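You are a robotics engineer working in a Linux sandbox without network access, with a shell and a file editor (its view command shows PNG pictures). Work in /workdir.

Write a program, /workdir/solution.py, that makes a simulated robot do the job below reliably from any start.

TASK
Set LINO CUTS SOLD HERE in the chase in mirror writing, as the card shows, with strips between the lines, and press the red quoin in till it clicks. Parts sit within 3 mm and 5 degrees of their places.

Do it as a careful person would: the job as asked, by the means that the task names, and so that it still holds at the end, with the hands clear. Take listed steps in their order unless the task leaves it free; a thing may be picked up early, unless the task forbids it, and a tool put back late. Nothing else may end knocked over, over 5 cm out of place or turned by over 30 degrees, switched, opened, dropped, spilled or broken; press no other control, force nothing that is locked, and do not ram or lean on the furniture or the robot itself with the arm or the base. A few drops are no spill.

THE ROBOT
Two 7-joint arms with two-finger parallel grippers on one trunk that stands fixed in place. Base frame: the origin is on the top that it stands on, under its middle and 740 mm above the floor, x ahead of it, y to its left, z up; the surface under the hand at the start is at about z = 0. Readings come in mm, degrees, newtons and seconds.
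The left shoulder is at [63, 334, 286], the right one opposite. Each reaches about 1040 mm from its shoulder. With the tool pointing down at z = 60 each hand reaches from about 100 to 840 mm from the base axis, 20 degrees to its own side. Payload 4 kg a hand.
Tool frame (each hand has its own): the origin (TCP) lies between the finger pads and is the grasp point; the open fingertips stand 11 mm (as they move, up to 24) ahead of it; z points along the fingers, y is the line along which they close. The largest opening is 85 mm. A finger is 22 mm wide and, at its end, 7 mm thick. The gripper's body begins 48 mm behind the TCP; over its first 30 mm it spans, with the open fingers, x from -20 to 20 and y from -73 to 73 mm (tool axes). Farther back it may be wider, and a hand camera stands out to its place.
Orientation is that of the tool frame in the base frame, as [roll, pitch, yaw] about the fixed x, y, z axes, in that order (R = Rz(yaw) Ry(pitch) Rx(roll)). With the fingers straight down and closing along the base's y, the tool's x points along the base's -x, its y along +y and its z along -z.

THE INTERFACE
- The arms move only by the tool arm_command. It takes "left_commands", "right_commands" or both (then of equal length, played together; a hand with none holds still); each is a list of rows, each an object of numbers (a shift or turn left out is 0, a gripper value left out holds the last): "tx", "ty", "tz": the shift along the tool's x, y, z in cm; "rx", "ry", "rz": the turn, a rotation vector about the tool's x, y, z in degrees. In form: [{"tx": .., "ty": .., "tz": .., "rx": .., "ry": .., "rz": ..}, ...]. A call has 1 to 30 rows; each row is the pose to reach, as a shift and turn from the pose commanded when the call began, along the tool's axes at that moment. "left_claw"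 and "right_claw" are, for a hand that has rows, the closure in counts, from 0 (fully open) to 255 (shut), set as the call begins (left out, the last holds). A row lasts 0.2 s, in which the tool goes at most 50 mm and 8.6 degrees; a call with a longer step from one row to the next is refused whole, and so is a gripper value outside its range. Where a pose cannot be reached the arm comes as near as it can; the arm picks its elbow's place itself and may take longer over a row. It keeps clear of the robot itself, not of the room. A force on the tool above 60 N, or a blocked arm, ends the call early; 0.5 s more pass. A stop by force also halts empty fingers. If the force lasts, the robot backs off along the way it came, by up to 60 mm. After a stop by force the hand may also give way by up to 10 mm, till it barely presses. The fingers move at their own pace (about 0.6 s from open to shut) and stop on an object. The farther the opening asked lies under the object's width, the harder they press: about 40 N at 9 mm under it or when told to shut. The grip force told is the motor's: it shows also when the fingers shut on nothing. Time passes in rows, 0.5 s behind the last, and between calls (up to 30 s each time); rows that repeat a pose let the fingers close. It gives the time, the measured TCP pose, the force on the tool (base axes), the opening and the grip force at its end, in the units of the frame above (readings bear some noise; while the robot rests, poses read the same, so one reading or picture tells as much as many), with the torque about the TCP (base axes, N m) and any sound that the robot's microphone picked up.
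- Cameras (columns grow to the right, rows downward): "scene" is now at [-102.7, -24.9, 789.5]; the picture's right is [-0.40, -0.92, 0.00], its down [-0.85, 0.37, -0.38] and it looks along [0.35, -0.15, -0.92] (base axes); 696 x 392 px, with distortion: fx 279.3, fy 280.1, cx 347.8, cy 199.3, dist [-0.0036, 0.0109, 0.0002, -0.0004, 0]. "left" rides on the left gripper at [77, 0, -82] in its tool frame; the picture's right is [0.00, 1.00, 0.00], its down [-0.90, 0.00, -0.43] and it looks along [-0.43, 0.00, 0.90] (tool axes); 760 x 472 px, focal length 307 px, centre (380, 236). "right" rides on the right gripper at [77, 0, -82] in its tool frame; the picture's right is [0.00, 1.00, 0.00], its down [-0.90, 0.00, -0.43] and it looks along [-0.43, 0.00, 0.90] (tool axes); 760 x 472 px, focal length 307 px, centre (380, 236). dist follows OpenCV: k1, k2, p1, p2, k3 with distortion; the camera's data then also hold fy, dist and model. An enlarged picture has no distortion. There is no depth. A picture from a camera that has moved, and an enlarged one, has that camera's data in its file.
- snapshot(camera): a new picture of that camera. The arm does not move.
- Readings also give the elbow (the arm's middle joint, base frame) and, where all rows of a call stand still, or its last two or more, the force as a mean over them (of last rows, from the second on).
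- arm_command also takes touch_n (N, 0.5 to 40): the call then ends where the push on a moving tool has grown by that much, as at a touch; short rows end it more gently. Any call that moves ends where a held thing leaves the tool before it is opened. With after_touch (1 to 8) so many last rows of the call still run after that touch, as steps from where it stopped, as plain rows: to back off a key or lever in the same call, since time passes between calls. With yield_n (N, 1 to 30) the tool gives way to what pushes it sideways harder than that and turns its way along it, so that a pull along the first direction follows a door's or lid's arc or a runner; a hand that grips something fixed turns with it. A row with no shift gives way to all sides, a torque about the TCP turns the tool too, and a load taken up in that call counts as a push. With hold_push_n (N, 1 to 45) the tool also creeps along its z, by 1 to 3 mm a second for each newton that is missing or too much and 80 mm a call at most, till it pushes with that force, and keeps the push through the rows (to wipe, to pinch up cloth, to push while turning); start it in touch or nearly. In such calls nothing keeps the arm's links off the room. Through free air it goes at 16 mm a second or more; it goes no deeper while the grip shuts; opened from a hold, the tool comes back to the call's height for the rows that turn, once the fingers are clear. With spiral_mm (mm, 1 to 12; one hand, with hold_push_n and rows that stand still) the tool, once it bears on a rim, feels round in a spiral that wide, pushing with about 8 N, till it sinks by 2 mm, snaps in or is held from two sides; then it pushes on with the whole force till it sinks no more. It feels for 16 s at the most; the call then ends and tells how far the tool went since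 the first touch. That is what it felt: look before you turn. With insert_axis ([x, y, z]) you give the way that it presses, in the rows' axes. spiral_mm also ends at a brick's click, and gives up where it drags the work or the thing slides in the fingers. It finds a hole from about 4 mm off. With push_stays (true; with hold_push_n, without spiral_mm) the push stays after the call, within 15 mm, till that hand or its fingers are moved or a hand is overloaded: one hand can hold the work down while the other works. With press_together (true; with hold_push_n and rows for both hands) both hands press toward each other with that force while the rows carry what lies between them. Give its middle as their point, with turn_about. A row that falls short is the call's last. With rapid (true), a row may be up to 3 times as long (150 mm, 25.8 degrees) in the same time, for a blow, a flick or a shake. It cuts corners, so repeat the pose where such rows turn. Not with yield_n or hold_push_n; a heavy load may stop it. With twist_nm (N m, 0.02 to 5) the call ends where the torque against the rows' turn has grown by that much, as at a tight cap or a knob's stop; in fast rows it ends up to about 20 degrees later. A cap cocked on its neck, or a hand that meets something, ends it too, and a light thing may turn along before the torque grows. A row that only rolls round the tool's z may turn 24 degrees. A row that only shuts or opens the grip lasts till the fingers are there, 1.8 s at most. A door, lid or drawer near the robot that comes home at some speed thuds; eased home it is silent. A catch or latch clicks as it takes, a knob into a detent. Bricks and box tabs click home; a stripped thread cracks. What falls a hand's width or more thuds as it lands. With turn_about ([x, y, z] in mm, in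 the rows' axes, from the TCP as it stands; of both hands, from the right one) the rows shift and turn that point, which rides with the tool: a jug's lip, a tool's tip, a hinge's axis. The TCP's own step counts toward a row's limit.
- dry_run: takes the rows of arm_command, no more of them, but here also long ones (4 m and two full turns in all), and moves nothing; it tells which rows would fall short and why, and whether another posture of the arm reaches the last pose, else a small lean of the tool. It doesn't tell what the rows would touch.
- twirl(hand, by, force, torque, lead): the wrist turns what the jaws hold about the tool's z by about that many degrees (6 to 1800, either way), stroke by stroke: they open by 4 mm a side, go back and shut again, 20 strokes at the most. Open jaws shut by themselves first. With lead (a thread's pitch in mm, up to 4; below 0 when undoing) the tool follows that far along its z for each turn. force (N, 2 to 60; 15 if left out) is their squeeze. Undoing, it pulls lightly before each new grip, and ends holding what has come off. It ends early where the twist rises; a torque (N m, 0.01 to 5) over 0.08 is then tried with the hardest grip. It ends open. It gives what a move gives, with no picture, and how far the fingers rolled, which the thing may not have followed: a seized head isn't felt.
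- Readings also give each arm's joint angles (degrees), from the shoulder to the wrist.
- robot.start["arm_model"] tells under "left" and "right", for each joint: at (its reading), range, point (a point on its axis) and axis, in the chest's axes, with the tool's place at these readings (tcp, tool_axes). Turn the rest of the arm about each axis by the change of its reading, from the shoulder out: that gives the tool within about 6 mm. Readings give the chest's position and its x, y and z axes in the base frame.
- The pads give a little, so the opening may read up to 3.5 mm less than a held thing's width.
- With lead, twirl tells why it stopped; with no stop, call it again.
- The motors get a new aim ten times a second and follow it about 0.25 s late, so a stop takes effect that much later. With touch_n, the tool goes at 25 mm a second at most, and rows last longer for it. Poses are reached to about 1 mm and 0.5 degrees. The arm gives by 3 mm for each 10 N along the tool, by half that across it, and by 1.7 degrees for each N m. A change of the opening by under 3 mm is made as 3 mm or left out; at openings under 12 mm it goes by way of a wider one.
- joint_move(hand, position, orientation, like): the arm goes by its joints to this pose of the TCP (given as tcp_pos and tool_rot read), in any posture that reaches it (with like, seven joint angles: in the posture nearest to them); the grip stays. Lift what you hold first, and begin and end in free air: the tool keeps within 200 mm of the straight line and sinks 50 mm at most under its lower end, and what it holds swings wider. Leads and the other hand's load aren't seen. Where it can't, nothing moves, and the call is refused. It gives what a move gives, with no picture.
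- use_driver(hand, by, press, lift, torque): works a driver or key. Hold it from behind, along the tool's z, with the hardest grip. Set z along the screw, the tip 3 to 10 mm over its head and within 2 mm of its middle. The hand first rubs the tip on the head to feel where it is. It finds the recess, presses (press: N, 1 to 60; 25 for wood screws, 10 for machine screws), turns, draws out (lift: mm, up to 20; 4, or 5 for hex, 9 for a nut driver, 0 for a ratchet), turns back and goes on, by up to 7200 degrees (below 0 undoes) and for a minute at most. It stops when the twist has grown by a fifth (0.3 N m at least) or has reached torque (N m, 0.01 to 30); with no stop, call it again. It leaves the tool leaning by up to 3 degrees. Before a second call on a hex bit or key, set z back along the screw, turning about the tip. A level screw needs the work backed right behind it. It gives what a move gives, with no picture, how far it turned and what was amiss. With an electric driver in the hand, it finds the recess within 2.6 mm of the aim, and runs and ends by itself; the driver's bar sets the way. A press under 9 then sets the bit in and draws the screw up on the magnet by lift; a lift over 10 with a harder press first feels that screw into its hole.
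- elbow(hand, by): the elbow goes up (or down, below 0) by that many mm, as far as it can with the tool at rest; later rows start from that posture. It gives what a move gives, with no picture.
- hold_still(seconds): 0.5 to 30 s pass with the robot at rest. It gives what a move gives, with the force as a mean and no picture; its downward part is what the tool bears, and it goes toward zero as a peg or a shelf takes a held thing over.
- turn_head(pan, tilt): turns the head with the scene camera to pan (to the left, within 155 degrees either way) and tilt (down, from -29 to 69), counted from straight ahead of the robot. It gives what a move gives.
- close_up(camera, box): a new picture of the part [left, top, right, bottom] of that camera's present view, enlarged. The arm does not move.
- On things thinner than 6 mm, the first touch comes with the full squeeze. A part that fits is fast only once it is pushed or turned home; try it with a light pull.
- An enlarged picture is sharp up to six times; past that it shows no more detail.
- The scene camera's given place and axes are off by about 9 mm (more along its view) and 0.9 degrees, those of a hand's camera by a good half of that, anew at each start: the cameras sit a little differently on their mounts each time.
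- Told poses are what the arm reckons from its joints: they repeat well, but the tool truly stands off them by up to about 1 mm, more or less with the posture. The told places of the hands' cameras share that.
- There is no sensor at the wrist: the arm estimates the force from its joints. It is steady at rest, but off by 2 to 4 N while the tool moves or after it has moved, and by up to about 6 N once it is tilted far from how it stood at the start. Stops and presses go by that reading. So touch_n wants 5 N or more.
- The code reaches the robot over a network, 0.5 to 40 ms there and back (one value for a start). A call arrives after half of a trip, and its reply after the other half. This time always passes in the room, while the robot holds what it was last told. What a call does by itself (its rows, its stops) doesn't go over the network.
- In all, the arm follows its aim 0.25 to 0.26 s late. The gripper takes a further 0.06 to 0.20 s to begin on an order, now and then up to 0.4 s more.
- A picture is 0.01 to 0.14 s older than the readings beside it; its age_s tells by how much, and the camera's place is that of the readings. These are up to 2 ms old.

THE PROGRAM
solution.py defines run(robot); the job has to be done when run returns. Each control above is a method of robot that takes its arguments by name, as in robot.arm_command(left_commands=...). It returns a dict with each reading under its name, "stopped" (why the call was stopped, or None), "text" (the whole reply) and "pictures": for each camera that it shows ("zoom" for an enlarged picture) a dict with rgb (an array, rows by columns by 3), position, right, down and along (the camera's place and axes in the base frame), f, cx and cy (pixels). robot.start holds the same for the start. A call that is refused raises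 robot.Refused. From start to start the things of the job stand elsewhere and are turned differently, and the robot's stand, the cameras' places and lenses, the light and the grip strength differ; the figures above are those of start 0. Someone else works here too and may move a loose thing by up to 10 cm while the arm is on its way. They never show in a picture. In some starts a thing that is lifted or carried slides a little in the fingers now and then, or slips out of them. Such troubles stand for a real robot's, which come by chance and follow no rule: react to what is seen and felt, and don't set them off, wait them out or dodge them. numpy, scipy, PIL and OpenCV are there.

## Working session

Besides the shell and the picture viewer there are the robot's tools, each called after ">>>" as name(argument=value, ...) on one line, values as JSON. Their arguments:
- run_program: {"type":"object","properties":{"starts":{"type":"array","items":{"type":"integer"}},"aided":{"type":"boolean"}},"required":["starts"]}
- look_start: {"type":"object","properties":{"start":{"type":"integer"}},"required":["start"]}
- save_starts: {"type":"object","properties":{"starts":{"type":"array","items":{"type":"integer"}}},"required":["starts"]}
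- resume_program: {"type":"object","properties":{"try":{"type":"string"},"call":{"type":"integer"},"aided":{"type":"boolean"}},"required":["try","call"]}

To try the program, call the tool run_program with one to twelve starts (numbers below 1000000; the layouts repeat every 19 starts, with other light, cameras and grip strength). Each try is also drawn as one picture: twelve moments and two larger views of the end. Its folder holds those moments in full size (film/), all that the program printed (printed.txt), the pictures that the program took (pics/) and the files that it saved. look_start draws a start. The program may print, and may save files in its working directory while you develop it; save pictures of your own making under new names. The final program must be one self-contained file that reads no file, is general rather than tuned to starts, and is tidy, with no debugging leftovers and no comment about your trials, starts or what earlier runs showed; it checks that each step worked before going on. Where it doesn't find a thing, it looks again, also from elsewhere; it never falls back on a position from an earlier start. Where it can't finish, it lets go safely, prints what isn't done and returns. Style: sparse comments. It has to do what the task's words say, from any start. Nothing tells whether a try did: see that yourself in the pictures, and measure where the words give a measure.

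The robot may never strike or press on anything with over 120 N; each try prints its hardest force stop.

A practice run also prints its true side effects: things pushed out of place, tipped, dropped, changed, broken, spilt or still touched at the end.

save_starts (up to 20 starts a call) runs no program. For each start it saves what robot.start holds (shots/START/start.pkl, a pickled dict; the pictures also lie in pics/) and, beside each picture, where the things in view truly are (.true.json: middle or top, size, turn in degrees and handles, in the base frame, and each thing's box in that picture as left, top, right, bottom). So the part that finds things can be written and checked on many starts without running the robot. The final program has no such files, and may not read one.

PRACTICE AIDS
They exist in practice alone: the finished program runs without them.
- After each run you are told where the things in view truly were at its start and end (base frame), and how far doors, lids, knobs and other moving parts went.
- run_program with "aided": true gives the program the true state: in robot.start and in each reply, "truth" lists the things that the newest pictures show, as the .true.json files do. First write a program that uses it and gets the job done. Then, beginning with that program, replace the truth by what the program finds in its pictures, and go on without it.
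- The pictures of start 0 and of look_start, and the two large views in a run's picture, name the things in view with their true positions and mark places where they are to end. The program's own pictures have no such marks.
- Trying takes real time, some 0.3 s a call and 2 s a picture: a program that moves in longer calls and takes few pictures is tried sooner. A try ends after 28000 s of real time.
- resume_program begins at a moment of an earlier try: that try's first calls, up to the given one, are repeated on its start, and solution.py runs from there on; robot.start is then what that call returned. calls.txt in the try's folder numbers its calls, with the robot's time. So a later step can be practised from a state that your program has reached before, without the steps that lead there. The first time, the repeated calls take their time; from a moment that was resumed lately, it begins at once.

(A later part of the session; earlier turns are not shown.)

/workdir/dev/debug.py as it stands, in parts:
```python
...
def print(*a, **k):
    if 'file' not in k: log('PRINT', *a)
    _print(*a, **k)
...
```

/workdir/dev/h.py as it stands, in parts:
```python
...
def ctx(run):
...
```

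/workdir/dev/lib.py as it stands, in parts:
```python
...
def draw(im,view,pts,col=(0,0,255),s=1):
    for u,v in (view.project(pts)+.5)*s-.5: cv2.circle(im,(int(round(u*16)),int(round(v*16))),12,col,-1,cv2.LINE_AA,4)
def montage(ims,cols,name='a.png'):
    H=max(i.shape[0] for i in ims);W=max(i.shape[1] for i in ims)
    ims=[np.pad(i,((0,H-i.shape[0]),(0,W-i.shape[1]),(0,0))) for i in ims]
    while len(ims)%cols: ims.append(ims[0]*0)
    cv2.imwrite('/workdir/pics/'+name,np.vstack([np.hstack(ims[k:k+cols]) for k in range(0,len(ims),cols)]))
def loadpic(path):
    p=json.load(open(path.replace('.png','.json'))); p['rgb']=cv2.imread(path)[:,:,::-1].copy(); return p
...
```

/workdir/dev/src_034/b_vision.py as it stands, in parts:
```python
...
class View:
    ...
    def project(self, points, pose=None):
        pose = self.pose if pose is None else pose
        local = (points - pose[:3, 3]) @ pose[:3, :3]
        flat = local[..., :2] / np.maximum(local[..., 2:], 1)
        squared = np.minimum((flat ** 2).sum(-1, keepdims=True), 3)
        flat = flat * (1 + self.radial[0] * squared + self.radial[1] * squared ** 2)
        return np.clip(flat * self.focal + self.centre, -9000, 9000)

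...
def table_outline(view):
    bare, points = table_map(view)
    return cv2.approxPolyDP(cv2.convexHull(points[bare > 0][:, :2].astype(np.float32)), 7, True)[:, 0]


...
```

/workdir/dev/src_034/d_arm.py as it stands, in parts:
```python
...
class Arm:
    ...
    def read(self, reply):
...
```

>>> run_program(starts=[192,193,195,196,199,202,205,206,208,209,210,212])

```text
start 192: the program ran to its end; ended at 1160 s after 668 calls; force stops 0; side effects: none; picture: runs/034_start192/film.png
truly, at the start (base frame, mm): type chase middle [507.0, 3.0, 9.0], turned -1.0 degrees; letter l block middle [632.0, 167.0, 12.0], turned 145.0 degrees; letter i block middle [713.0, -114.0, 12.0], turned -79.0 degrees; letter n block middle [344.0, -52.0, 12.0], turned -114.0 degrees; letter o block middle [734.0, -189.0, 12.0], turned 120.0 degrees; spacing strip middle [367.0, 68.0, 6.0], turned 11.0 degrees; letter c block middle [371.0, 144.0, 12.0], turned 125.0 degrees; letter u block middle [366.0, 9.0, 12.0], turned 147.0 degrees; letter t block middle [662.0, -155.0, 12.0], turned -171.0 degrees; letter s block middle [270.0, -6.0, 12.0], turned 120.0 degrees; spacing strip middle [156.0, 107.0, 6.0], turned 136.0 degrees; letter s block middle [238.0, -74.0, 12.0], turned -12.0 degrees; letter o block middle [892.0, 84.0, 12.0], turned 157.0 degrees; letter l block middle [788.0, 1.0, 12.0], turned 15.0 degrees; letter d block middle [644.0, 24.0, 12.0], turned 34.0 degrees; spacing strip middle [647.0, 91.0, 6.0], turned 19.0 degrees
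truly, at the end (base frame, mm): type chase middle [507.0, 3.0, 9.0], turned -1.0 degrees; letter l block middle [547.0, 66.0, 18.0], turned -1.0 degrees; letter i block middle [527.0, 67.0, 18.0], turned 179.0 degrees; letter n block middle [503.0, 67.0, 18.0], turned 179.0 degrees; letter o block middle [473.0, 68.0, 18.0], turned -1.0 degrees; spacing strip middle [508.0, 44.0, 12.0], turned -1.0 degrees; letter c block middle [545.0, 20.0, 18.0], turned -1.0 degrees; letter u block middle [519.0, 21.0, 18.0], turned -1.0 degrees; letter t block middle [492.0, 21.0, 18.0], turned -1.0 degrees; letter s block middle [469.0, 22.0, 18.0], turned 179.0 degrees; spacing strip middle [507.0, -2.0, 12.0], turned -1.0 degrees; letter s block middle [546.0, -26.0, 18.0], turned 179.0 degrees; letter o block middle [521.0, -25.0, 18.0], turned 179.0 degrees; letter l block middle [495.0, -25.0, 18.0], turned -1.0 degrees; letter d block middle [470.0, -24.0, 18.0], turned -1.0 degrees; spacing strip middle [506.0, -48.0, 12.0], turned -1.0 degrees
Done: the lines are set and the quoin has clicked in.
calls 668, 1111 s

start 193: the program ran to its end; ended at 1404 s after 694 calls; force stops 0; side effects: none; picture: runs/034_start193/film.png
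truly, at the start (base frame, mm): type chase middle [329.0, -248.0, 9.0], turned -90.0 degrees; letter n block middle [147.0, -66.0, 12.0], turned 152.0 degrees; letter o block middle [435.0, -381.0, 12.0], turned -89.0 degrees; spacing strip middle [421.0, -92.0, 6.0], turned 97.0 degrees; letter c block middle [331.0, -117.0, 12.0], turned 22.0 degrees; letter u block middle [176.0, 75.0, 12.0], turned -164.0 degrees; letter t block middle [88.0, -618.0, 12.0], turned 79.0 degrees; letter s block middle [186.0, 6.0, 12.0], turned -165.0 degrees; spacing strip middle [376.0, 38.0, 6.0], turned -120.0 degrees; letter s block middle [113.0, -178.0, 12.0], turned -134.0 degrees; letter o block middle [244.0, -430.0, 12.0], turned -86.0 degrees; letter d block middle [347.0, -506.0, 12.0], turned -78.0 degrees; spacing strip middle [288.0, -353.0, 6.0], turned -163.0 degrees; letter h block middle [149.0, -283.0, 12.0], turned -88.0 degrees; letter e block middle [212.0, -638.0, 12.0], turned 172.0 degrees; letter r block middle [252.0, -82.0, 12.0], turned -61.0 degrees
truly, at the end (base frame, mm): type chase middle [329.0, -248.0, 9.0], turned -90.0 degrees; letter l block middle [301.0, -236.0, 18.0], turned -90.0 degrees; letter i block middle [394.0, -266.0, 18.0], turned 90.0 degrees; letter n block middle [393.0, -242.0, 18.0], turned 90.0 degrees; letter o block middle [393.0, -212.0, 18.0], turned 90.0 degrees; spacing strip middle [370.0, -248.0, 12.0], turned 90.0 degrees; letter c block middle [348.0, -286.0, 18.0], turned -90.0 degrees; letter u block middle [348.0, -259.0, 18.0], turned -90.0 degrees; letter t block middle [347.0, -232.0, 18.0], turned -90.0 degrees; letter s block middle [347.0, -208.0, 18.0], turned -90.0 degrees; spacing strip middle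 [324.0, -248.0, 12.0], turned 90.0 degrees; letter s block middle [302.0, -287.0, 18.0], turned 90.0 degrees; letter o block middle [302.0, -262.0, 18.0], turned -90.0 degrees; letter l block middle [394.0, -286.0, 18.0], turned -90.0 degrees; letter d block middle [301.0, -211.0, 18.0], turned -90.0 degrees; spacing strip middle [278.0, -248.0, 12.0], turned 90.0 degrees
Done: the lines are set and the quoin has clicked in.
calls 694, 1387 s

start 195: the program ran to its end; ended at 1914 s after 977 calls; force stops 0; side effects: none; picture: runs/034_start195/film.png
truly, at the start (base frame, mm): type chase middle [326.0, -312.0, 9.0], turned -94.0 degrees; letter l block middle [245.0, -458.0, 12.0], turned 52.0 degrees; letter n block middle [257.0, -3.0, 12.0], turned 76.0 degrees; letter o block middle [449.0, -457.0, 12.0], turned -44.0 degrees; spacing strip middle [412.0, -139.0, 6.0], turned 52.0 degrees; letter c block middle [115.0, -32.0, 12.0], turned -60.0 degrees; letter u block middle [251.0, -176.0, 12.0], turned 84.0 degrees; letter t block middle [227.0, -700.0, 12.0], turned -144.0 degrees; letter s block middle [241.0, 70.0, 12.0], turned -89.0 degrees; spacing strip middle [399.0, 43.0, 6.0], turned 132.0 degrees; letter s block middle [347.0, -40.0, 12.0], turned 68.0 degrees; letter o block middle [439.0, -513.0, 12.0], turned 58.0 degrees; letter l block middle [466.0, -587.0, 12.0], turned 79.0 degrees; spacing strip middle [379.0, -451.0, 6.0], turned -85.0 degrees; letter h block middle [315.0, -427.0, 12.0], turned 3.0 degrees; letter e block middle [356.0, -680.0, 12.0], turned 130.0 degrees
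truly, at the end (base frame, mm): type chase middle [326.0, -313.0, 9.0], turned -94.0 degrees; letter l block middle [300.0, -299.0, 18.0], turned -94.0 degrees; letter i block middle [389.0, -335.0, 18.0], turned 86.0 degrees; letter n block middle [391.0, -311.0, 18.0], turned -94.0 degrees; letter o block middle [298.0, -325.0, 18.0], turned 86.0 degrees; spacing strip middle [322.0, -313.0, 12.0], turned -94.0 degrees; letter c block middle [342.0, -352.0, 18.0], turned -94.0 degrees; letter u block middle [344.0, -325.0, 18.0], turned -94.0 degrees; letter t block middle [346.0, -299.0, 18.0], turned -94.0 degrees; letter s block middle [347.0, -275.0, 18.0], turned 86.0 degrees; spacing strip middle [368.0, -316.0, 12.0], turned -94.0 degrees; letter s block middle [296.0, -350.0, 18.0], turned 86.0 degrees; letter o block middle [393.0, -281.0, 18.0], turned -94.0 degrees; letter l block middle [388.0, -355.0, 18.0], turned -94.0 degrees; letter d block middle [301.0, -274.0, 18.0], turned -94.0 degrees; spacing strip middle [276.0, -310.0, 12.0], turned 86.0 degrees
Trying again: the L slipped out of the fingers.
Trying again: the L slipped out of the fingers.
Trying again: the S slipped out of the fingers.
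Trying again: the S slipped out of the fingers.
Trying again: the quoin slipped out of the fingers.
Done: the lines are set and the quoin has clicked in.
calls 977, 1742 s

start 196: the program ran to its end; ended at 1575 s after 835 calls; force stops 0; side effects: none; picture: runs/034_start196/film.png
truly, at the start (base frame, mm): type chase middle [326.0, 126.0, 9.0], turned -80.0 degrees; letter l block middle [199.0, -295.0, 12.0], turned 135.0 degrees; letter i block middle [146.0, -92.0, 12.0], turned -107.0 degrees; letter n block middle [381.0, 481.0, 12.0], turned 161.0 degrees; letter o block middle [297.0, -207.0, 12.0], turned 112.0 degrees; spacing strip middle [392.0, 270.0, 6.0], turned -150.0 degrees; letter c block middle [277.0, 374.0, 12.0], turned -151.0 degrees; letter u block middle [424.0, 365.0, 12.0], turned 12.0 degrees; letter t block middle [134.0, -15.0, 12.0], turned -172.0 degrees; letter s block middle [496.0, 450.0, 12.0], turned 18.0 degrees; spacing strip middle [373.0, 379.0, 6.0], turned -81.0 degrees; letter s block middle [197.0, 299.0, 12.0], turned -95.0 degrees; letter o block middle [372.0, -298.0, 12.0], turned 4.0 degrees; letter l block middle [429.0, -142.0, 12.0], turned -169.0 degrees; letter d block middle [269.0, -136.0, 12.0], turned -37.0 degrees; spacing strip middle [284.0, -44.0, 6.0], turned -17.0 degrees
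truly, at the end (base frame, mm): type chase middle [327.0, 126.0, 9.0], turned -80.0 degrees; letter l block middle [297.0, 132.0, 18.0], turned -80.0 degrees; letter i block middle [393.0, 118.0, 18.0], turned -80.0 degrees; letter n block middle [389.0, 142.0, 18.0], turned -80.0 degrees; letter o block middle [302.0, 107.0, 18.0], turned 100.0 degrees; spacing strip middle [322.0, 125.0, 12.0], turned 100.0 degrees; letter c block middle [351.0, 91.0, 18.0], turned -80.0 degrees; letter u block middle [346.0, 117.0, 18.0], turned -80.0 degrees; letter t block middle [342.0, 144.0, 18.0], turned -80.0 degrees; letter s block middle [338.0, 167.0, 18.0], turned 100.0 degrees; spacing strip middle [277.0, 117.0, 12.0], turned 100.0 degrees; letter s block middle [306.0, 82.0, 18.0], turned -80.0 degrees; letter o block middle [384.0, 171.0, 18.0], turned -80.0 degrees; letter l block middle [396.0, 99.0, 18.0], turned -80.0 degrees; letter d block middle [293.0, 158.0, 18.0], turned -80.0 degrees; spacing strip middle [367.0, 132.0, 12.0], turned 100.0 degrees
Trying again: the N slipped out of the fingers.
Trying again: the O slipped out of the fingers.
Trying again: the S does not sit in its place.
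Done: the lines are set and the quoin has clicked in.
calls 835, 1451 s

start 199: the program ran to its end; ended at 1018 s after 597 calls; force stops 0; side effects: none; picture: runs/034_start199/film.png
truly, at the start (base frame, mm): type chase middle [496.0, 28.0, 9.0], turned 10.0 degrees; letter l block middle [569.0, -187.0, 12.0], turned 107.0 degrees; letter i block middle [715.0, 83.0, 12.0], turned -42.0 degrees; letter n block middle [326.0, -133.0, 12.0], turned -122.0 degrees; letter o block middle [917.0, 71.0, 12.0], turned -129.0 degrees; spacing strip middle [340.0, 65.0, 6.0], turned -7.0 degrees; letter c block middle [279.0, 228.0, 12.0], turned -105.0 degrees; letter u block middle [290.0, 133.0, 12.0], turned 136.0 degrees; letter t block middle [808.0, -107.0, 12.0], turned -39.0 degrees; letter s block middle [123.0, 48.0, 12.0], turned -132.0 degrees; spacing strip middle [162.0, 93.0, 6.0], turned 1.0 degrees; letter s block middle [298.0, -39.0, 12.0], turned 113.0 degrees; letter o block middle [660.0, 60.0, 12.0], turned -180.0 degrees; letter l block middle [640.0, -161.0, 12.0], turned 149.0 degrees; letter d block middle [728.0, -88.0, 12.0], turned 61.0 degrees; spacing strip middle [681.0, -11.0, 6.0], turned 34.0 degrees
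truly, at the end (base frame, mm): type chase middle [496.0, 29.0, 9.0], turned 10.0 degrees; letter l block middle [523.0, 99.0, 18.0], turned 10.0 degrees; letter i block middle [503.0, 95.0, 18.0], turned -170.0 degrees; letter n block middle [480.0, 91.0, 18.0], turned -170.0 degrees; letter o block middle [515.0, 4.0, 18.0], turned 10.0 degrees; spacing strip middle [490.0, 69.0, 12.0], turned -170.0 degrees; letter c block middle [530.0, 53.0, 18.0], turned 10.0 degrees; letter u block middle [504.0, 49.0, 18.0], turned 10.0 degrees; letter t block middle [478.0, 44.0, 18.0], turned 10.0 degrees; letter s block middle [540.0, 8.0, 18.0], turned -170.0 degrees; spacing strip middle [497.0, 24.0, 12.0], turned 10.0 degrees; letter s block middle [455.0, 40.0, 18.0], turned -170.0 degrees; letter o block middle [449.0, 86.0, 18.0], turned -170.0 degrees; letter l block middle [490.0, -1.0, 18.0], turned 10.0 degrees; letter d block middle [465.0, -5.0, 18.0], turned 10.0 degrees; spacing strip middle [505.0, -21.0, 12.0], turned 10.0 degrees
Done: the lines are set and the quoin has clicked in.
calls 597, 968 s

start 202: the program ran to its end; ended at 1259 s after 702 calls; force stops 0; side effects: none; picture: runs/034_start202/film.png
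truly, at the start (base frame, mm): type chase middle [501.0, 19.0, 9.0], turned 0.0 degrees; letter l block middle [891.0, 102.0, 12.0], turned 2.0 degrees; letter i block middle [668.0, 120.0, 12.0], turned 86.0 degrees; letter n block middle [432.0, -225.0, 12.0], turned 87.0 degrees; letter o block middle [871.0, -107.0, 12.0], turned -73.0 degrees; spacing strip middle [349.0, 42.0, 6.0], turned -173.0 degrees; letter c block middle [182.0, -88.0, 12.0], turned -91.0 degrees; letter u block middle [245.0, 56.0, 12.0], turned 95.0 degrees; letter t block middle [730.0, -84.0, 12.0], turned 14.0 degrees; letter s block middle [455.0, -146.0, 12.0], turned -13.0 degrees; spacing strip middle [215.0, -25.0, 6.0], turned -33.0 degrees; letter s block middle [190.0, 56.0, 12.0], turned 135.0 degrees; letter o block middle [614.0, -127.0, 12.0], turned -174.0 degrees; letter l block middle [292.0, -15.0, 12.0], turned 164.0 degrees; letter d block middle [600.0, -43.0, 12.0], turned -100.0 degrees; spacing strip middle [664.0, 51.0, 6.0], turned 12.0 degrees
truly, at the end (base frame, mm): type chase middle [501.0, 19.0, 9.0], turned 0.0 degrees; letter l block middle [489.0, -9.0, 18.0], turned 0.0 degrees; letter i block middle [519.0, 83.0, 18.0], turned 0.0 degrees; letter n block middle [495.0, 83.0, 18.0], turned 0.0 degrees; letter o block middle [515.0, -9.0, 18.0], turned -180.0 degrees; spacing strip middle [501.0, 60.0, 12.0], turned -180.0 degrees; letter c block middle [539.0, 38.0, 18.0], turned 0.0 degrees; letter u block middle [512.0, 37.0, 18.0], turned 0.0 degrees; letter t block middle [486.0, 37.0, 18.0], turned 0.0 degrees; letter s block middle [462.0, 37.0, 18.0], turned -180.0 degrees; spacing strip middle [501.0, 14.0, 12.0], turned -180.0 degrees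; letter s block middle [540.0, -8.0, 18.0], turned -180.0 degrees; letter o block middle [465.0, 83.0, 18.0], turned -180.0 degrees; letter l block middle [539.0, 84.0, 18.0], turned 0.0 degrees; letter d block middle [464.0, -9.0, 18.0], turned 0.0 degrees; spacing strip middle [501.0, -32.0, 12.0], turned 0.0 degrees
Trying again: the L slipped out of the fingers.
Trying again: the H slipped out of the fingers.
Done: the lines are set and the quoin has clicked in.
calls 702, 1175 s

start 205: the program ran to its end; ended at 1297 s after 665 calls; force stops 0; side effects: none; picture: runs/034_start205/film.png
truly, at the start (base frame, mm): type chase middle [340.0, -153.0, 9.0], turned -90.0 degrees; letter i block middle [226.0, -257.0, 12.0], turned -148.0 degrees; letter n block middle [266.0, 2.0, 12.0], turned 138.0 degrees; letter o block middle [248.0, -375.0, 12.0], turned -44.0 degrees; spacing strip middle [361.0, 31.0, 6.0], turned -102.0 degrees; letter c block middle [119.0, -127.0, 12.0], turned 79.0 degrees; letter u block middle [223.0, 61.0, 12.0], turned -102.0 degrees; letter t block middle [444.0, -273.0, 12.0], turned -120.0 degrees; letter s block middle [174.0, 134.0, 12.0], turned 152.0 degrees; spacing strip middle [382.0, 175.0, 6.0], turned 60.0 degrees; letter s block middle [205.0, 258.0, 12.0], turned -124.0 degrees; letter o block middle [331.0, -567.0, 12.0], turned 122.0 degrees; letter l block middle [457.0, -52.0, 12.0], turned -48.0 degrees; letter d block middle [345.0, -263.0, 12.0], turned 19.0 degrees; spacing strip middle [393.0, -289.0, 6.0], turned -93.0 degrees; letter h block middle [442.0, 37.0, 12.0], turned 80.0 degrees
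truly, at the end (base frame, mm): type chase middle [340.0, -153.0, 9.0], turned -90.0 degrees; letter l block middle [313.0, -142.0, 18.0], turned -90.0 degrees; letter i block middle [405.0, -172.0, 18.0], turned 90.0 degrees; letter n block middle [405.0, -148.0, 18.0], turned -90.0 degrees; letter o block middle [313.0, -168.0, 18.0], turned 90.0 degrees; spacing strip middle [382.0, -153.0, 12.0], turned 90.0 degrees; letter c block middle [359.0, -191.0, 18.0], turned -90.0 degrees; letter u block middle [359.0, -165.0, 18.0], turned -90.0 degrees; letter t block middle [359.0, -138.0, 18.0], turned -90.0 degrees; letter s block middle [358.0, -114.0, 18.0], turned -90.0 degrees; spacing strip middle [336.0, -154.0, 12.0], turned -90.0 degrees; letter s block middle [313.0, -193.0, 18.0], turned 90.0 degrees; letter o block middle [404.0, -118.0, 18.0], turned -90.0 degrees; letter l block middle [405.0, -192.0, 18.0], turned -90.0 degrees; letter d block middle [312.0, -117.0, 18.0], turned -90.0 degrees; spacing strip middle [290.0, -154.0, 12.0], turned 90.0 degrees
Trying again: the H slipped out of the fingers.
Done: the lines are set and the quoin has clicked in.
calls 665, 1269 s

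start 206: the program ran to its end; ended at 1106 s after 603 calls; force stops 0; side effects: none; picture: runs/034_start206/film.png
truly, at the start (base frame, mm): type chase middle [321.0, 138.0, 9.0], turned -97.0 degrees; letter l block middle [190.0, -41.0, 12.0], turned 82.0 degrees; letter i block middle [230.0, -139.0, 12.0], turned 22.0 degrees; letter n block middle [288.0, 293.0, 12.0], turned 9.0 degrees; letter o block middle [315.0, -339.0, 12.0], turned 2.0 degrees; spacing strip middle [360.0, 319.0, 6.0], turned -100.0 degrees; letter c block middle [307.0, 465.0, 12.0], turned -170.0 degrees; letter u block middle [459.0, 261.0, 12.0], turned -40.0 degrees; letter t block middle [188.0, -193.0, 12.0], turned -129.0 degrees; spacing strip middle [437.0, 435.0, 6.0], turned 55.0 degrees; letter s block middle [320.0, 403.0, 12.0], turned -71.0 degrees; letter o block middle [117.0, -139.0, 12.0], turned -111.0 degrees; letter l block middle [285.0, -31.0, 12.0], turned -18.0 degrees; letter d block middle [370.0, -291.0, 12.0], turned -179.0 degrees; spacing strip middle [432.0, -38.0, 6.0], turned 177.0 degrees; letter h block middle [234.0, 363.0, 12.0], turned -91.0 degrees
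truly, at the end (base frame, mm): type chase middle [321.0, 138.0, 9.0], turned -97.0 degrees; letter l block middle [295.0, 153.0, 18.0], turned -97.0 degrees; letter i block middle [383.0, 112.0, 18.0], turned 83.0 degrees; letter n block middle [385.0, 136.0, 18.0], turned -97.0 degrees; letter o block middle [389.0, 166.0, 18.0], turned 83.0 degrees; spacing strip middle [270.0, 144.0, 12.0], turned -97.0 degrees; letter c block middle [335.0, 98.0, 18.0], turned -97.0 degrees; letter u block middle [338.0, 125.0, 18.0], turned -97.0 degrees; letter t block middle [341.0, 151.0, 18.0], turned -97.0 degrees; letter s block middle [289.0, 102.0, 18.0], turned -97.0 degrees; spacing strip middle [316.0, 138.0, 12.0], turned -97.0 degrees; letter s block middle [343.0, 174.0, 18.0], turned 83.0 degrees; letter o block middle [292.0, 127.0, 18.0], turned 83.0 degrees; letter l block middle [380.0, 93.0, 18.0], turned -97.0 degrees; letter d block middle [297.0, 178.0, 18.0], turned -97.0 degrees; spacing strip middle [362.0, 134.0, 12.0], turned -97.0 degrees
Trying again: the fingers did not close squarely on the I.
Done: the lines are set and the quoin has clicked in.
calls 603, 1082 s

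start 208: the program ran to its end; ended at 1367 s after 829 calls; force stops 0; side effects: none; picture: runs/034_start208/film.png
truly, at the start (base frame, mm): type chase middle [300.0, -41.0, 9.0], turned -54.0 degrees; letter l block middle [304.0, -367.0, 12.0], turned 47.0 degrees; letter i block middle [508.0, -237.0, 12.0], turned 117.0 degrees; letter n block middle [108.0, -170.0, 12.0], turned -142.0 degrees; letter o block middle [392.0, -455.0, 12.0], turned 97.0 degrees; spacing strip middle [223.0, 96.0, 6.0], turned -45.0 degrees; letter c block middle [80.0, -44.0, 12.0], turned -56.0 degrees; letter u block middle [180.0, 51.0, 12.0], turned -132.0 degrees; letter t block middle [483.0, -78.0, 12.0], turned 82.0 degrees; letter s block middle [107.0, 91.0, 12.0], turned -49.0 degrees; spacing strip middle [179.0, 214.0, 6.0], turned -134.0 degrees; letter s block middle [14.0, 113.0, 12.0], turned -101.0 degrees; letter o block middle [607.0, -175.0, 12.0], turned 57.0 degrees; letter l block middle [342.0, -234.0, 12.0], turned -28.0 degrees; letter d block middle [354.0, -298.0, 12.0], turned 136.0 degrees; spacing strip middle [464.0, -156.0, 6.0], turned -39.0 degrees
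truly, at the end (base frame, mm): type chase middle [300.0, -41.0, 9.0], turned -54.0 degrees; letter l block middle [271.0, -47.0, 18.0], turned -54.0 degrees; letter i block middle [363.0, -18.0, 18.0], turned -54.0 degrees; letter n block middle [349.0, 1.0, 18.0], turned 126.0 degrees; letter o block middle [286.0, -69.0, 18.0], turned -54.0 degrees; spacing strip middle [296.0, -44.0, 12.0], turned 126.0 degrees; letter c block middle [337.0, -61.0, 18.0], turned -54.0 degrees; letter u block middle [322.0, -39.0, 18.0], turned -54.0 degrees; letter t block middle [306.0, -18.0, 18.0], turned -54.0 degrees; letter s block middle [293.0, 1.0, 18.0], turned 126.0 degrees; spacing strip middle [259.0, -71.0, 12.0], turned 126.0 degrees; letter s block middle [301.0, -89.0, 18.0], turned 126.0 degrees; letter o block middle [331.0, 26.0, 18.0], turned -54.0 degrees; letter l block middle [375.0, -34.0, 18.0], turned -54.0 degrees; letter d block middle [256.0, -27.0, 18.0], turned -54.0 degrees; spacing strip middle [334.0, -17.0, 12.0], turned 126.0 degrees
Done: the lines are set and the quoin has clicked in.
calls 829, 1348 s

start 209: the program ran to its end; ended at 1524 s after 820 calls; force stops 0; side effects: forme here2 on the floor; picture: runs/034_start209/film.png
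truly, at the start (base frame, mm): type chase middle [247.0, -77.0, 9.0], turned -95.0 degrees; letter l block middle [176.0, -346.0, 12.0], turned -63.0 degrees; letter i block middle [137.0, -196.0, 12.0], turned 11.0 degrees; letter n block middle [124.0, 182.0, 12.0], turned -32.0 degrees; letter o block middle [290.0, -315.0, 12.0], turned -100.0 degrees; spacing strip middle [322.0, 68.0, 6.0], turned 34.0 degrees; letter c block middle [186.0, 132.0, 12.0], turned -141.0 degrees; letter u block middle [247.0, 195.0, 12.0], turned 163.0 degrees; letter t block middle [353.0, -313.0, 12.0], turned -8.0 degrees; letter s block middle [300.0, 253.0, 12.0], turned -160.0 degrees; spacing strip middle [381.0, 151.0, 6.0], turned -170.0 degrees; letter s block middle [178.0, 75.0, 12.0], turned -136.0 degrees; letter o block middle [488.0, -319.0, 12.0], turned 8.0 degrees; letter l block middle [243.0, -436.0, 12.0], turned 101.0 degrees; letter d block middle [314.0, -370.0, 12.0], turned -176.0 degrees; spacing strip middle [391.0, -228.0, 6.0], turned -62.0 degrees
truly, at the end (base frame, mm): type chase middle [247.0, -77.0, 9.0], turned -95.0 degrees; letter l block middle [308.0, -121.0, 18.0], turned -95.0 degrees; letter i block middle [309.0, -101.0, 18.0], turned -95.0 degrees; letter n block middle [311.0, -77.0, 18.0], turned 85.0 degrees; letter o block middle [314.0, -47.0, 18.0], turned 85.0 degrees; spacing strip middle [242.0, -76.0, 12.0], turned -95.0 degrees; letter c block middle [262.0, -116.0, 18.0], turned -95.0 degrees; letter u block middle [264.0, -90.0, 18.0], turned -95.0 degrees; letter t block middle [266.0, -63.0, 18.0], turned -95.0 degrees; letter s block middle [216.0, -114.0, 18.0], turned 85.0 degrees; spacing strip middle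 [196.0, -73.0, 12.0], turned 85.0 degrees; letter s block middle [268.0, -40.0, 18.0], turned 85.0 degrees; letter o block middle [218.0, -89.0, 18.0], turned 85.0 degrees; letter l block middle [220.0, -63.0, 18.0], turned -95.0 degrees; letter d block middle [222.0, -38.0, 18.0], turned -95.0 degrees; spacing strip middle [288.0, -81.0, 12.0], turned -95.0 degrees
Trying again: the L slipped out of the fingers.
Trying again: the O slipped out of the fingers.
Trying again: the E slipped out of the fingers.
Not done: no E was found. Not in place: E, quoin.
calls 820, 1478 s

start 210: the program ran to its end; ended at 1300 s after 684 calls; force stops 0; side effects: none; picture: runs/034_start210/film.png
truly, at the start (base frame, mm): type chase middle [323.0, 96.0, 9.0], turned 91.0 degrees; letter l block middle [227.0, 324.0, 12.0], turned 35.0 degrees; letter i block middle [433.0, -51.0, 12.0], turned -5.0 degrees; letter n block middle [425.0, 336.0, 12.0], turned 13.0 degrees; letter o block middle [212.0, -244.0, 12.0], turned 71.0 degrees; spacing strip middle [347.0, 273.0, 6.0], turned -112.0 degrees; letter c block middle [65.0, 203.0, 12.0], turned 103.0 degrees; letter u block middle [425.0, 419.0, 12.0], turned 140.0 degrees; letter t block middle [160.0, 127.0, 12.0], turned -85.0 degrees; letter s block middle [148.0, 226.0, 12.0], turned 73.0 degrees; spacing strip middle [355.0, 432.0, 6.0], turned -75.0 degrees; letter s block middle [197.0, -3.0, 12.0], turned -165.0 degrees; letter o block middle [145.0, -20.0, 12.0], turned -158.0 degrees; letter l block middle [458.0, -120.0, 12.0], turned -24.0 degrees; letter d block middle [435.0, -210.0, 12.0], turned -37.0 degrees; spacing strip middle [335.0, -63.0, 6.0], turned -100.0 degrees
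truly, at the end (base frame, mm): type chase middle [323.0, 96.0, 9.0], turned 91.0 degrees; letter l block middle [258.0, 133.0, 18.0], turned 91.0 degrees; letter i block middle [258.0, 113.0, 18.0], turned -89.0 degrees; letter n block middle [258.0, 89.0, 18.0], turned 91.0 degrees; letter o block middle [259.0, 58.0, 18.0], turned 91.0 degrees; spacing strip middle [327.0, 96.0, 12.0], turned -89.0 degrees; letter c block middle [304.0, 133.0, 18.0], turned 91.0 degrees; letter u block middle [304.0, 107.0, 18.0], turned 91.0 degrees; letter t block middle [305.0, 80.0, 18.0], turned 91.0 degrees; letter s block middle [350.0, 136.0, 18.0], turned 91.0 degrees; spacing strip middle [373.0, 97.0, 12.0], turned -89.0 degrees; letter s block middle [305.0, 57.0, 18.0], turned 91.0 degrees; letter o block middle [350.0, 111.0, 18.0], turned -89.0 degrees; letter l block middle [351.0, 85.0, 18.0], turned 91.0 degrees; letter d block middle [351.0, 60.0, 18.0], turned 91.0 degrees; spacing strip middle [281.0, 95.0, 12.0], turned -89.0 degrees
Trying again: the O slipped out of the fingers.
Trying again: the strip slipped out of the fingers.
Trying again: the fingers did not close squarely on the strip.
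Trying again: the O slipped out of the fingers.
Done: the lines are set and the quoin has clicked in.
calls 684, 1247 s

start 212: the program ran to its end; ended at 1518 s after 751 calls; force stops 0; side effects: none; picture: runs/034_start212/film.png
truly, at the start (base frame, mm): type chase middle [329.0, -248.0, 9.0], turned -90.0 degrees; letter n block middle [147.0, -66.0, 12.0], turned 152.0 degrees; letter o block middle [435.0, -381.0, 12.0], turned -89.0 degrees; spacing strip middle [420.0, -92.0, 6.0], turned 97.0 degrees; letter c block middle [331.0, -117.0, 12.0], turned 22.0 degrees; letter u block middle [176.0, 75.0, 12.0], turned -164.0 degrees; letter t block middle [88.0, -618.0, 12.0], turned 79.0 degrees; letter s block middle [186.0, 6.0, 12.0], turned -165.0 degrees; spacing strip middle [376.0, 38.0, 6.0], turned -120.0 degrees; letter s block middle [113.0, -178.0, 12.0], turned -134.0 degrees; letter o block middle [244.0, -430.0, 12.0], turned -86.0 degrees; letter d block middle [347.0, -506.0, 12.0], turned -78.0 degrees; spacing strip middle [287.0, -353.0, 6.0], turned -163.0 degrees; letter h block middle [149.0, -283.0, 12.0], turned -88.0 degrees; letter r block middle [252.0, -82.0, 12.0], turned -62.0 degrees; letter e block middle [459.0, 98.0, 12.0], turned -126.0 degrees
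truly, at the end (base frame, mm): type chase middle [329.0, -248.0, 9.0], turned -90.0 degrees; letter l block middle [301.0, -236.0, 18.0], turned -90.0 degrees; letter i block middle [393.0, -266.0, 18.0], turned 90.0 degrees; letter n block middle [393.0, -242.0, 18.0], turned 90.0 degrees; letter o block middle [393.0, -212.0, 18.0], turned 90.0 degrees; spacing strip middle [370.0, -248.0, 12.0], turned 90.0 degrees; letter c block middle [348.0, -286.0, 18.0], turned -90.0 degrees; letter u block middle [347.0, -259.0, 18.0], turned -90.0 degrees; letter t block middle [347.0, -233.0, 18.0], turned -90.0 degrees; letter s block middle [347.0, -209.0, 18.0], turned -90.0 degrees; spacing strip middle [324.0, -248.0, 12.0], turned 90.0 degrees; letter s block middle [302.0, -287.0, 18.0], turned 90.0 degrees; letter o block middle [301.0, -262.0, 18.0], turned -90.0 degrees; letter l block middle [394.0, -286.0, 18.0], turned -90.0 degrees; letter d block middle [301.0, -211.0, 18.0], turned -90.0 degrees; spacing strip middle [278.0, -248.0, 12.0], turned 90.0 degrees
Trying again: the N slipped out of the fingers.
Done: the lines are set and the quoin has clicked in.
calls 751, 1468 s
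```

```bash
cd /workdir && grep -B22 -A8 "the E slipped" runs/034_start209/log.txt | cut -c1-230; cat dev/carry.py
```

```text
[526 1018s]   HELD first R [-0.2   0.12  0.   -0.   -0.   -0.08] [0.9]
[527 1020s]     l 5  [379.1, 251.9, 79.7] [-179.9, -0.3, 28.3] F [-0.4, -1.4, -2.4] gap 30.0 q [ 24  25  13 127 -11  28 -31] 
[528 1022s]     l 11  [247.8, 83.4, 80.3] [179.0, 0.9, -47.6] F [-1.0, -1.3, -2.3] gap 30.0 q [ 45  25  -9 129   6  28 -10] 
[529 1024s]     l 10  [172.2, -54.4, 79.0] [-179.9, -0.4, -95.1] F [-1.4, -1.5, -2.4] gap 30.0 q [ 60  33 -20 113  18  36   4] 
[531 1025s]   HELD later R [ 0.12  0.26 -0.14  0.17 -0.2   0.04] [0.9, 0.9, 0.75, 0.33, 0.1, 0.1, 0.0, 0.0]
[532 1026s]     l 3  [172.7, -54.8, 67.9] [179.6, -0.4, -95.0] F [0.0, -1.8, -2.3] gap 30.0 q [ 59  35 -19 114  18  35   4] 
[533 1030s]     l 17 {'touch_n': 12} [174.9, -56.8, 44.1] [179.6, -0.2, -95.0] F [-0.9, 0.5, -2.8] gap 30.0 q [ 60  38 -18 114  20  31   3] 
[534 1032s]     l 3 {'left_claw': 142} [174.8, -57.8, 44.0] [179.6, -0.2, -95.0] F [-0.2, -2.1, -3.0] gap 37.6 q [ 60  38 -18 114  20  32   3] 
[535 1033s]     l 3  [174.7, -57.8, 65.5] [179.6, -0.3, -95.0] F [0.2, -2.0, -4.0] gap 37.6 q [ 59  35 -19 113  18  35   4] 
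[536 1033s]   SET R [-1.02 -0.28 -0.18] 0.81 
[536 1033s] approach left E [ 249.5 -196.2   -0.   125.6] tool [ 251. -198.   37.  126.   -0.   -0.] open 54
[537 1034s]     l 8 {'left_claw': 94} [250.9, -197.7, 78.7] [179.9, 0.2, -54.3] F [-1.8, -1.7, -2.5] gap 53.6 q [ 65  48  -8  79   7  54 -21] 
[538 1035s] approach -> True [ 247.8 -198.2    0.   126.3] slant 0.0
[539 1036s]     l 3  [249.8, -199.2, 64.9] [179.8, 0.1, -53.9] F [-1.8, -1.0, -2.6] gap 53.6 q [ 66  49  -8  79   8  53 -22] 
[540 1037s]     l 8 {'touch_n': 8} [249.1, -199.6, 37.0] [-179.8, -0.1, -53.5] F [-0.6, -1.4, -2.0] gap 53.6 q [ 66  51  -8  80   8  49 -23] 
[541 1038s]     l 3 {'left_claw': 201} [249.2, -199.6, 37.0] [-179.8, -0.1, -53.5] F [-0.6, -1.4, -1.9] gap 30.0 q [ 66  51  -8  80   8  49 -23] 
[541 1038s] place E
[542 1038s]   HELD first E [-0.22 -0.23  0.   -0.    0.    0.2 ] [0.93]
[543 1039s]     l 5  [248.7, -199.8, 79.6] [-179.9, -0.1, -53.5] F [-0.7, -2.1, -3.4] gap 30.0 q [ 66  47  -8  79   7  54 -22] 
[544 1044s]     l 16  [415.3, -26.6, 78.7] [-179.9, 0.0, 14.7] F [-1.2, -2.0, -1.8] gap 30.0 q [ 50  41   8  93  -7  47 -54] 
[545 1047s]     l 16  [175.0, -10.9, 79.9] [-179.9, -3.6, -9.9] F [-0.8, -1.4, -2.3] gap 30.0 q [ 78  27   5 123   2  29 -66] 
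[546 1050s]     l 15  [173.9, -29.6, 78.8] [180.0, -0.2, 84.7] F [-1.4, -1.0, -3.4] gap 25.3 q [  94   32   30  118  -26   37 -131] 
[546 1050s] PRINT Trying again: the E slipped out of the fingers.
[546 1050s] take_stock 
[546 1050s] empty_hand 
[547 1051s]     elbow [  88   30   21  118  -18   35 -139] [174.1, -29.7, 79.0] 
[548 1055s]     l 16  [437.6, 354.5, 233.2] [-179.8, 0.1, 80.3] F [1.0, -1.9, -2.3] gap 25.3 q [ 25  16  37 105 -11  62 -65] 
[549 1058s]     l 16  [162.1, 717.5, 379.6] [-179.7, 0.1, 75.2] F [-0.2, -1.7, -3.0] gap 25.3 q [-30  17  63  81 -15  91  17] 
[550 1059s]     elbow [-37  15  51  81 -11  90  12] [162.1, 717.6, 379.4] 
[551 1060s] look_around scene
[552 1064s] look_around -> 1 quoin(394,-385,89) unclear []
import re,glob,sys,collections,numpy as np
stats=collections.defaultdict(lambda:[0,0]); highs=[]
for f in sorted(sum([glob.glob(f'/workdir/runs/{p}_*/log.txt') for p in sys.argv[1:]],[])):
    L=open(f).read().splitlines(); cur=None; last=None
    for l in L:
        if m:=re.search(r'approach (left|right) (\w+) .* open (\d+)',l): kind=m[2]
        mm=re.match(r"\[(\d+) \d+s\]     ([lr]) (\d+) (\{.*?\})? \[(.*?)\] \[(.*?)\] F .* gap ([\d.]+)",l)
        if mm: last=(np.array(eval(mm[5])),float(mm[7]),int(mm[3]),mm[4])
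        if re.search(r'\] (place \w+|put_down )$',l) and cur is None: cur=dict(kind=kind,how=l.split()[2],gap=round(last[1]),pts=[last[0]],rows=0,call=l.split()[0])
        elif cur and mm:
            cur['pts'].append(last[0]); cur['rows']+=last[2]
            if last[3] and 'claw' in last[3]: end='ok'
            elif 'held thing' in l or last[1]<cur['gap']-4: end='slip'
            else: continue
            k=(cur['kind'] if len(cur['kind'])>1 else 'letter',cur['how'],cur['gap'] if cur['kind']=='quoin' else 0)
            stats[k][0]+=1; stats[k][1]+=end=='slip'
            P=np.array(cur['pts']); z=P[:,2].max(); d=np.linalg.norm(np.diff(P,axis=0),axis=1).sum()
            highs.append((z,d,cur['rows'],end,f.split('/')[-2],cur['call'],cur['kind'],cur['how'],P[-1].round()))
            cur=None
for k,v in sorted(stats.items()): print(k,v)
z=np.array([h[0] for h in highs]); print('n',len(z),'z>130',(z>130).sum(),'z>200',(z>200).sum(),'z>300',(z>300).sum())
for h in highs:
    if h[0]>200 or h[3]=='slip': print(round(h[0]),round(h[1]),*h[2:])
```

```bash
cd /workdir && python3 dev/carry.py 029 030 032 034 | cut -c1-150; cat > dev/t74.py <<'E'
exec(open('/workdir/dev/h.py').read())
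c=ctx('034_start209'); v,_=c['view'](552); im=cv2.resize(loadpic(c['M'][552])['rgb'][:,:,::-1],None,fx=2,fy=2)
draw(im,v,np.array([[175,-10.9,0],[173.9,-29.6,0],[415,-26,0],[0,0,0]]),(0,0,255),2)
o=table_outline(v); print(o); cv2.polylines(im,[(v.project(np.c_[o,0*o[:,0]])*2).astype(np.int32)],True,(0,255,255),1)
montage([im],1)
E
python3 dev/t74.py; grep -n "heard\|thud" runs/034_start209/log.txt | cut -c1-220 | head
```

```text
('letter', 'place', 0) [795, 24]
('letter', 'put_down', 0) [315, 10]
('quoin', 'place', 12) [49, 3]
('quoin', 'put_down', 12) [18, 2]
('quoin', 'put_down', 30) [8, 1]
('quoin', 'put_down', 31) [1, 0]
('quoin', 'put_down', 44) [31, 1]
('strip', 'place', 0) [145, 2]
('strip', 'put_down', 0) [11, 0]
n 1373 z>130 67 z>200 29 z>300 16
349 1714 82 ok 029_start104 [77 I put_down [396. -43.  32.]
281 1351 73 ok 029_start104 [221 T put_down [408. -51.  32.]
287 1498 84 ok 029_start104 [585 quoin put_down [384. -51.  42.]
376 1988 81 ok 029_start107 [348 L put_down [391.  -9.  27.]
360 1834 81 ok 029_start107 [509 E put_down [372.   3.  32.]
376 1877 76 ok 029_start107 [549 quoin put_down [357. -11.  42.]
235 1031 85 ok 029_start111 [328 S put_down [312.  25.  31.]
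79 42 5 slip 029_start111 [551 E place [301.  27.  79.]
282 1412 74 ok 029_start112 [81 I put_down [382.  -5.  31.]
310 1466 92 ok 029_start112 [381 D put_down [376.  -3.  32.]
360 1959 87 ok 029_start112 [538 quoin put_down [350.  13.  43.]
312 937 92 ok 029_start113 [338 S put_down [ 432. -104.   32.]
327 1801 171 ok 029_start113 [499 S put_down [436. -94.  31.]
288 1005 78 ok 029_start113 [738 R put_down [ 330. -187.   34.]
238 628 52 ok 029_start115 [238 U place [311.  76.  42.]
242 731 78 ok 029_start115 [363 O place [356.  81.  42.]
225 562 58 ok 029_start115 [455 E place [404.  77.  42.]
317 1574 79 ok 029_start116 [439 strip put_down [379. -27.  27.]
347 1716 82 ok 029_start123 [74 I put_down [397. -43.  30.]
280 1351 72 ok 029_start123 [252 T put_down [409. -50.  32.]
362 1917 88 ok 029_start123 [649 quoin put_down [363.  41.  38.]
73 363 29 slip 029_start126 [187 C put_down [376.  13.  46.]
79 111 18 slip 029_start126 [567 H place [373.  32.  78.]
368 1693 84 ok 029_start126 [641 H put_down [650. -66.  29.]
362 1833 82 ok 029_start126 [746 E put_down [374.   3.  33.]
376 1755 57 slip 029_start126 [787 quoin put_down [339. -83. 115.]
77 211 25 slip 029_start126 [845 quoin put_down [352.   1.  77.]
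361 1585 84 ok 029_start126 [892 quoin put_down [ 650. -136.   44.]
281 1404 135 ok 030_start132 [416 S put_down [435. -93.  31.]
94 669 35 slip 030_start136 [560 E put_down [ 400. -125.   77.]
205 729 53 ok 030_start136 [632 quoin put_down [360. -94.  35.]
79 106 19 slip 030_start138 [305 C place [ 343. -149.   79.]
76 175 24 slip 030_start138 [481 L put_down [ 482. -455.   76.]
79 137 17 slip 030_start141 [87 L place [322. -32.  78.]
91 391 27 slip 030_start141 [727 quoin place [ 165. -142.   90.]
84 395 51 slip 030_start150 [477 E place [296. -83.  84.]
80 409 28 slip 032_start141 [121 L place [ 364. -169.   80.]
88 705 60 slip 032_start141 [487 T put_down [262. -18.  79.]
90 181 25 slip 032_start141 [763 L place [ 133. -154.   90.]
80 149 21 slip 032_start141 [1065 E place [168. -36.  79.]
71 273 42 slip 032_start160 [215 strip place [ 319. -133.   70.]
340 948 54 ok 032_start160 [664 quoin put_down [391.  42.  39.]
95 397 49 slip 032_start160 [690 quoin place [ 194. -136.   92.]
80 65 18 slip 032_start163 [98 N place [432.  -6.  79.]
84 118 23 slip 032_start163 [142 O place [ 388. -230.   84.]
80 166 22 slip 032_start163 [311 S put_down [237. 179.  80.]
71 137 15 slip 032_start163 [645 quoin put_down [ 365. -400.   71.]
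79 42 5 slip 032_start181 [125 N place [425. 201.  79.]
80 179 10 slip 032_start184 [213 N put_down [ 250. -176.   79.]
90 155 15 slip 032_start184 [347 C place [ 344. -340.   90.]
76 43 5 slip 032_start184 [723 E put_down [ 124. -230.   76.]
90 228 20 slip 032_start184 [909 quoin place [ 570. -358.   90.]
91 248 18 slip 034_start195 [82 L place [ 449. -363.   91.]
78 332 16 slip 034_start195 [127 L place [ 488. -321.   78.]
80 89 17 slip 034_start195 [456 S place [346. -89.  79.]
82 166 19 slip 034_start195 [473 S place [277. -52.  81.]
113 174 20 slip 034_start195 [921 quoin put_down [ 438. -498.  113.]
75 36 5 slip 034_start196 [153 N put_down [382. 482.  75.]
79 498 36 slip 034_start196 [186 O place [382. 174.  78.]
79 65 21 slip 034_start202 [381 L place [381. -22.  79.]
79 433 31 slip 034_start202 [453 H place [533. -58.  78.]
79 280 21 slip 034_start205 [472 H place [214. -34.  78.]
211 662 50 ok 034_start205 [581 quoin put_down [321.   6.  35.]
75 123 21 slip 034_start209 [66 L put_down [ 248. -300.   75.]
75 384 24 slip 034_start209 [376 O put_down [403.  16.  74.]
80 543 52 slip 034_start209 [541 E place [174. -30.  79.]
79 271 16 slip 034_start210 [120 O place [250. -19.  79.]
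71 221 13 slip 034_start210 [279 strip place [349.  94.  71.]
78 42 5 slip 034_start210 [412 O place [145. -20.  78.]
80 250 18 slip 034_start212 [151 N place [ 323. -175.   80.]
239 773 49 ok 034_start212 [668 quoin put_down [335. -94.  33.]
[[ 760.  640.]
 [ -80.  645.]
 [-100. -825.]
 [ -85. -835.]
 [ 740. -850.]]
589:[553 1067s]     l 17 {'left_claw': 1} [472.5, 344.6, 257.9] [-180.0, 0.2, 75.3] F [1.0, -1.6, -3.2] gap 84.7 q [ 15  17  22  96  -7  68 -66] {'heard': 'thud'}
```

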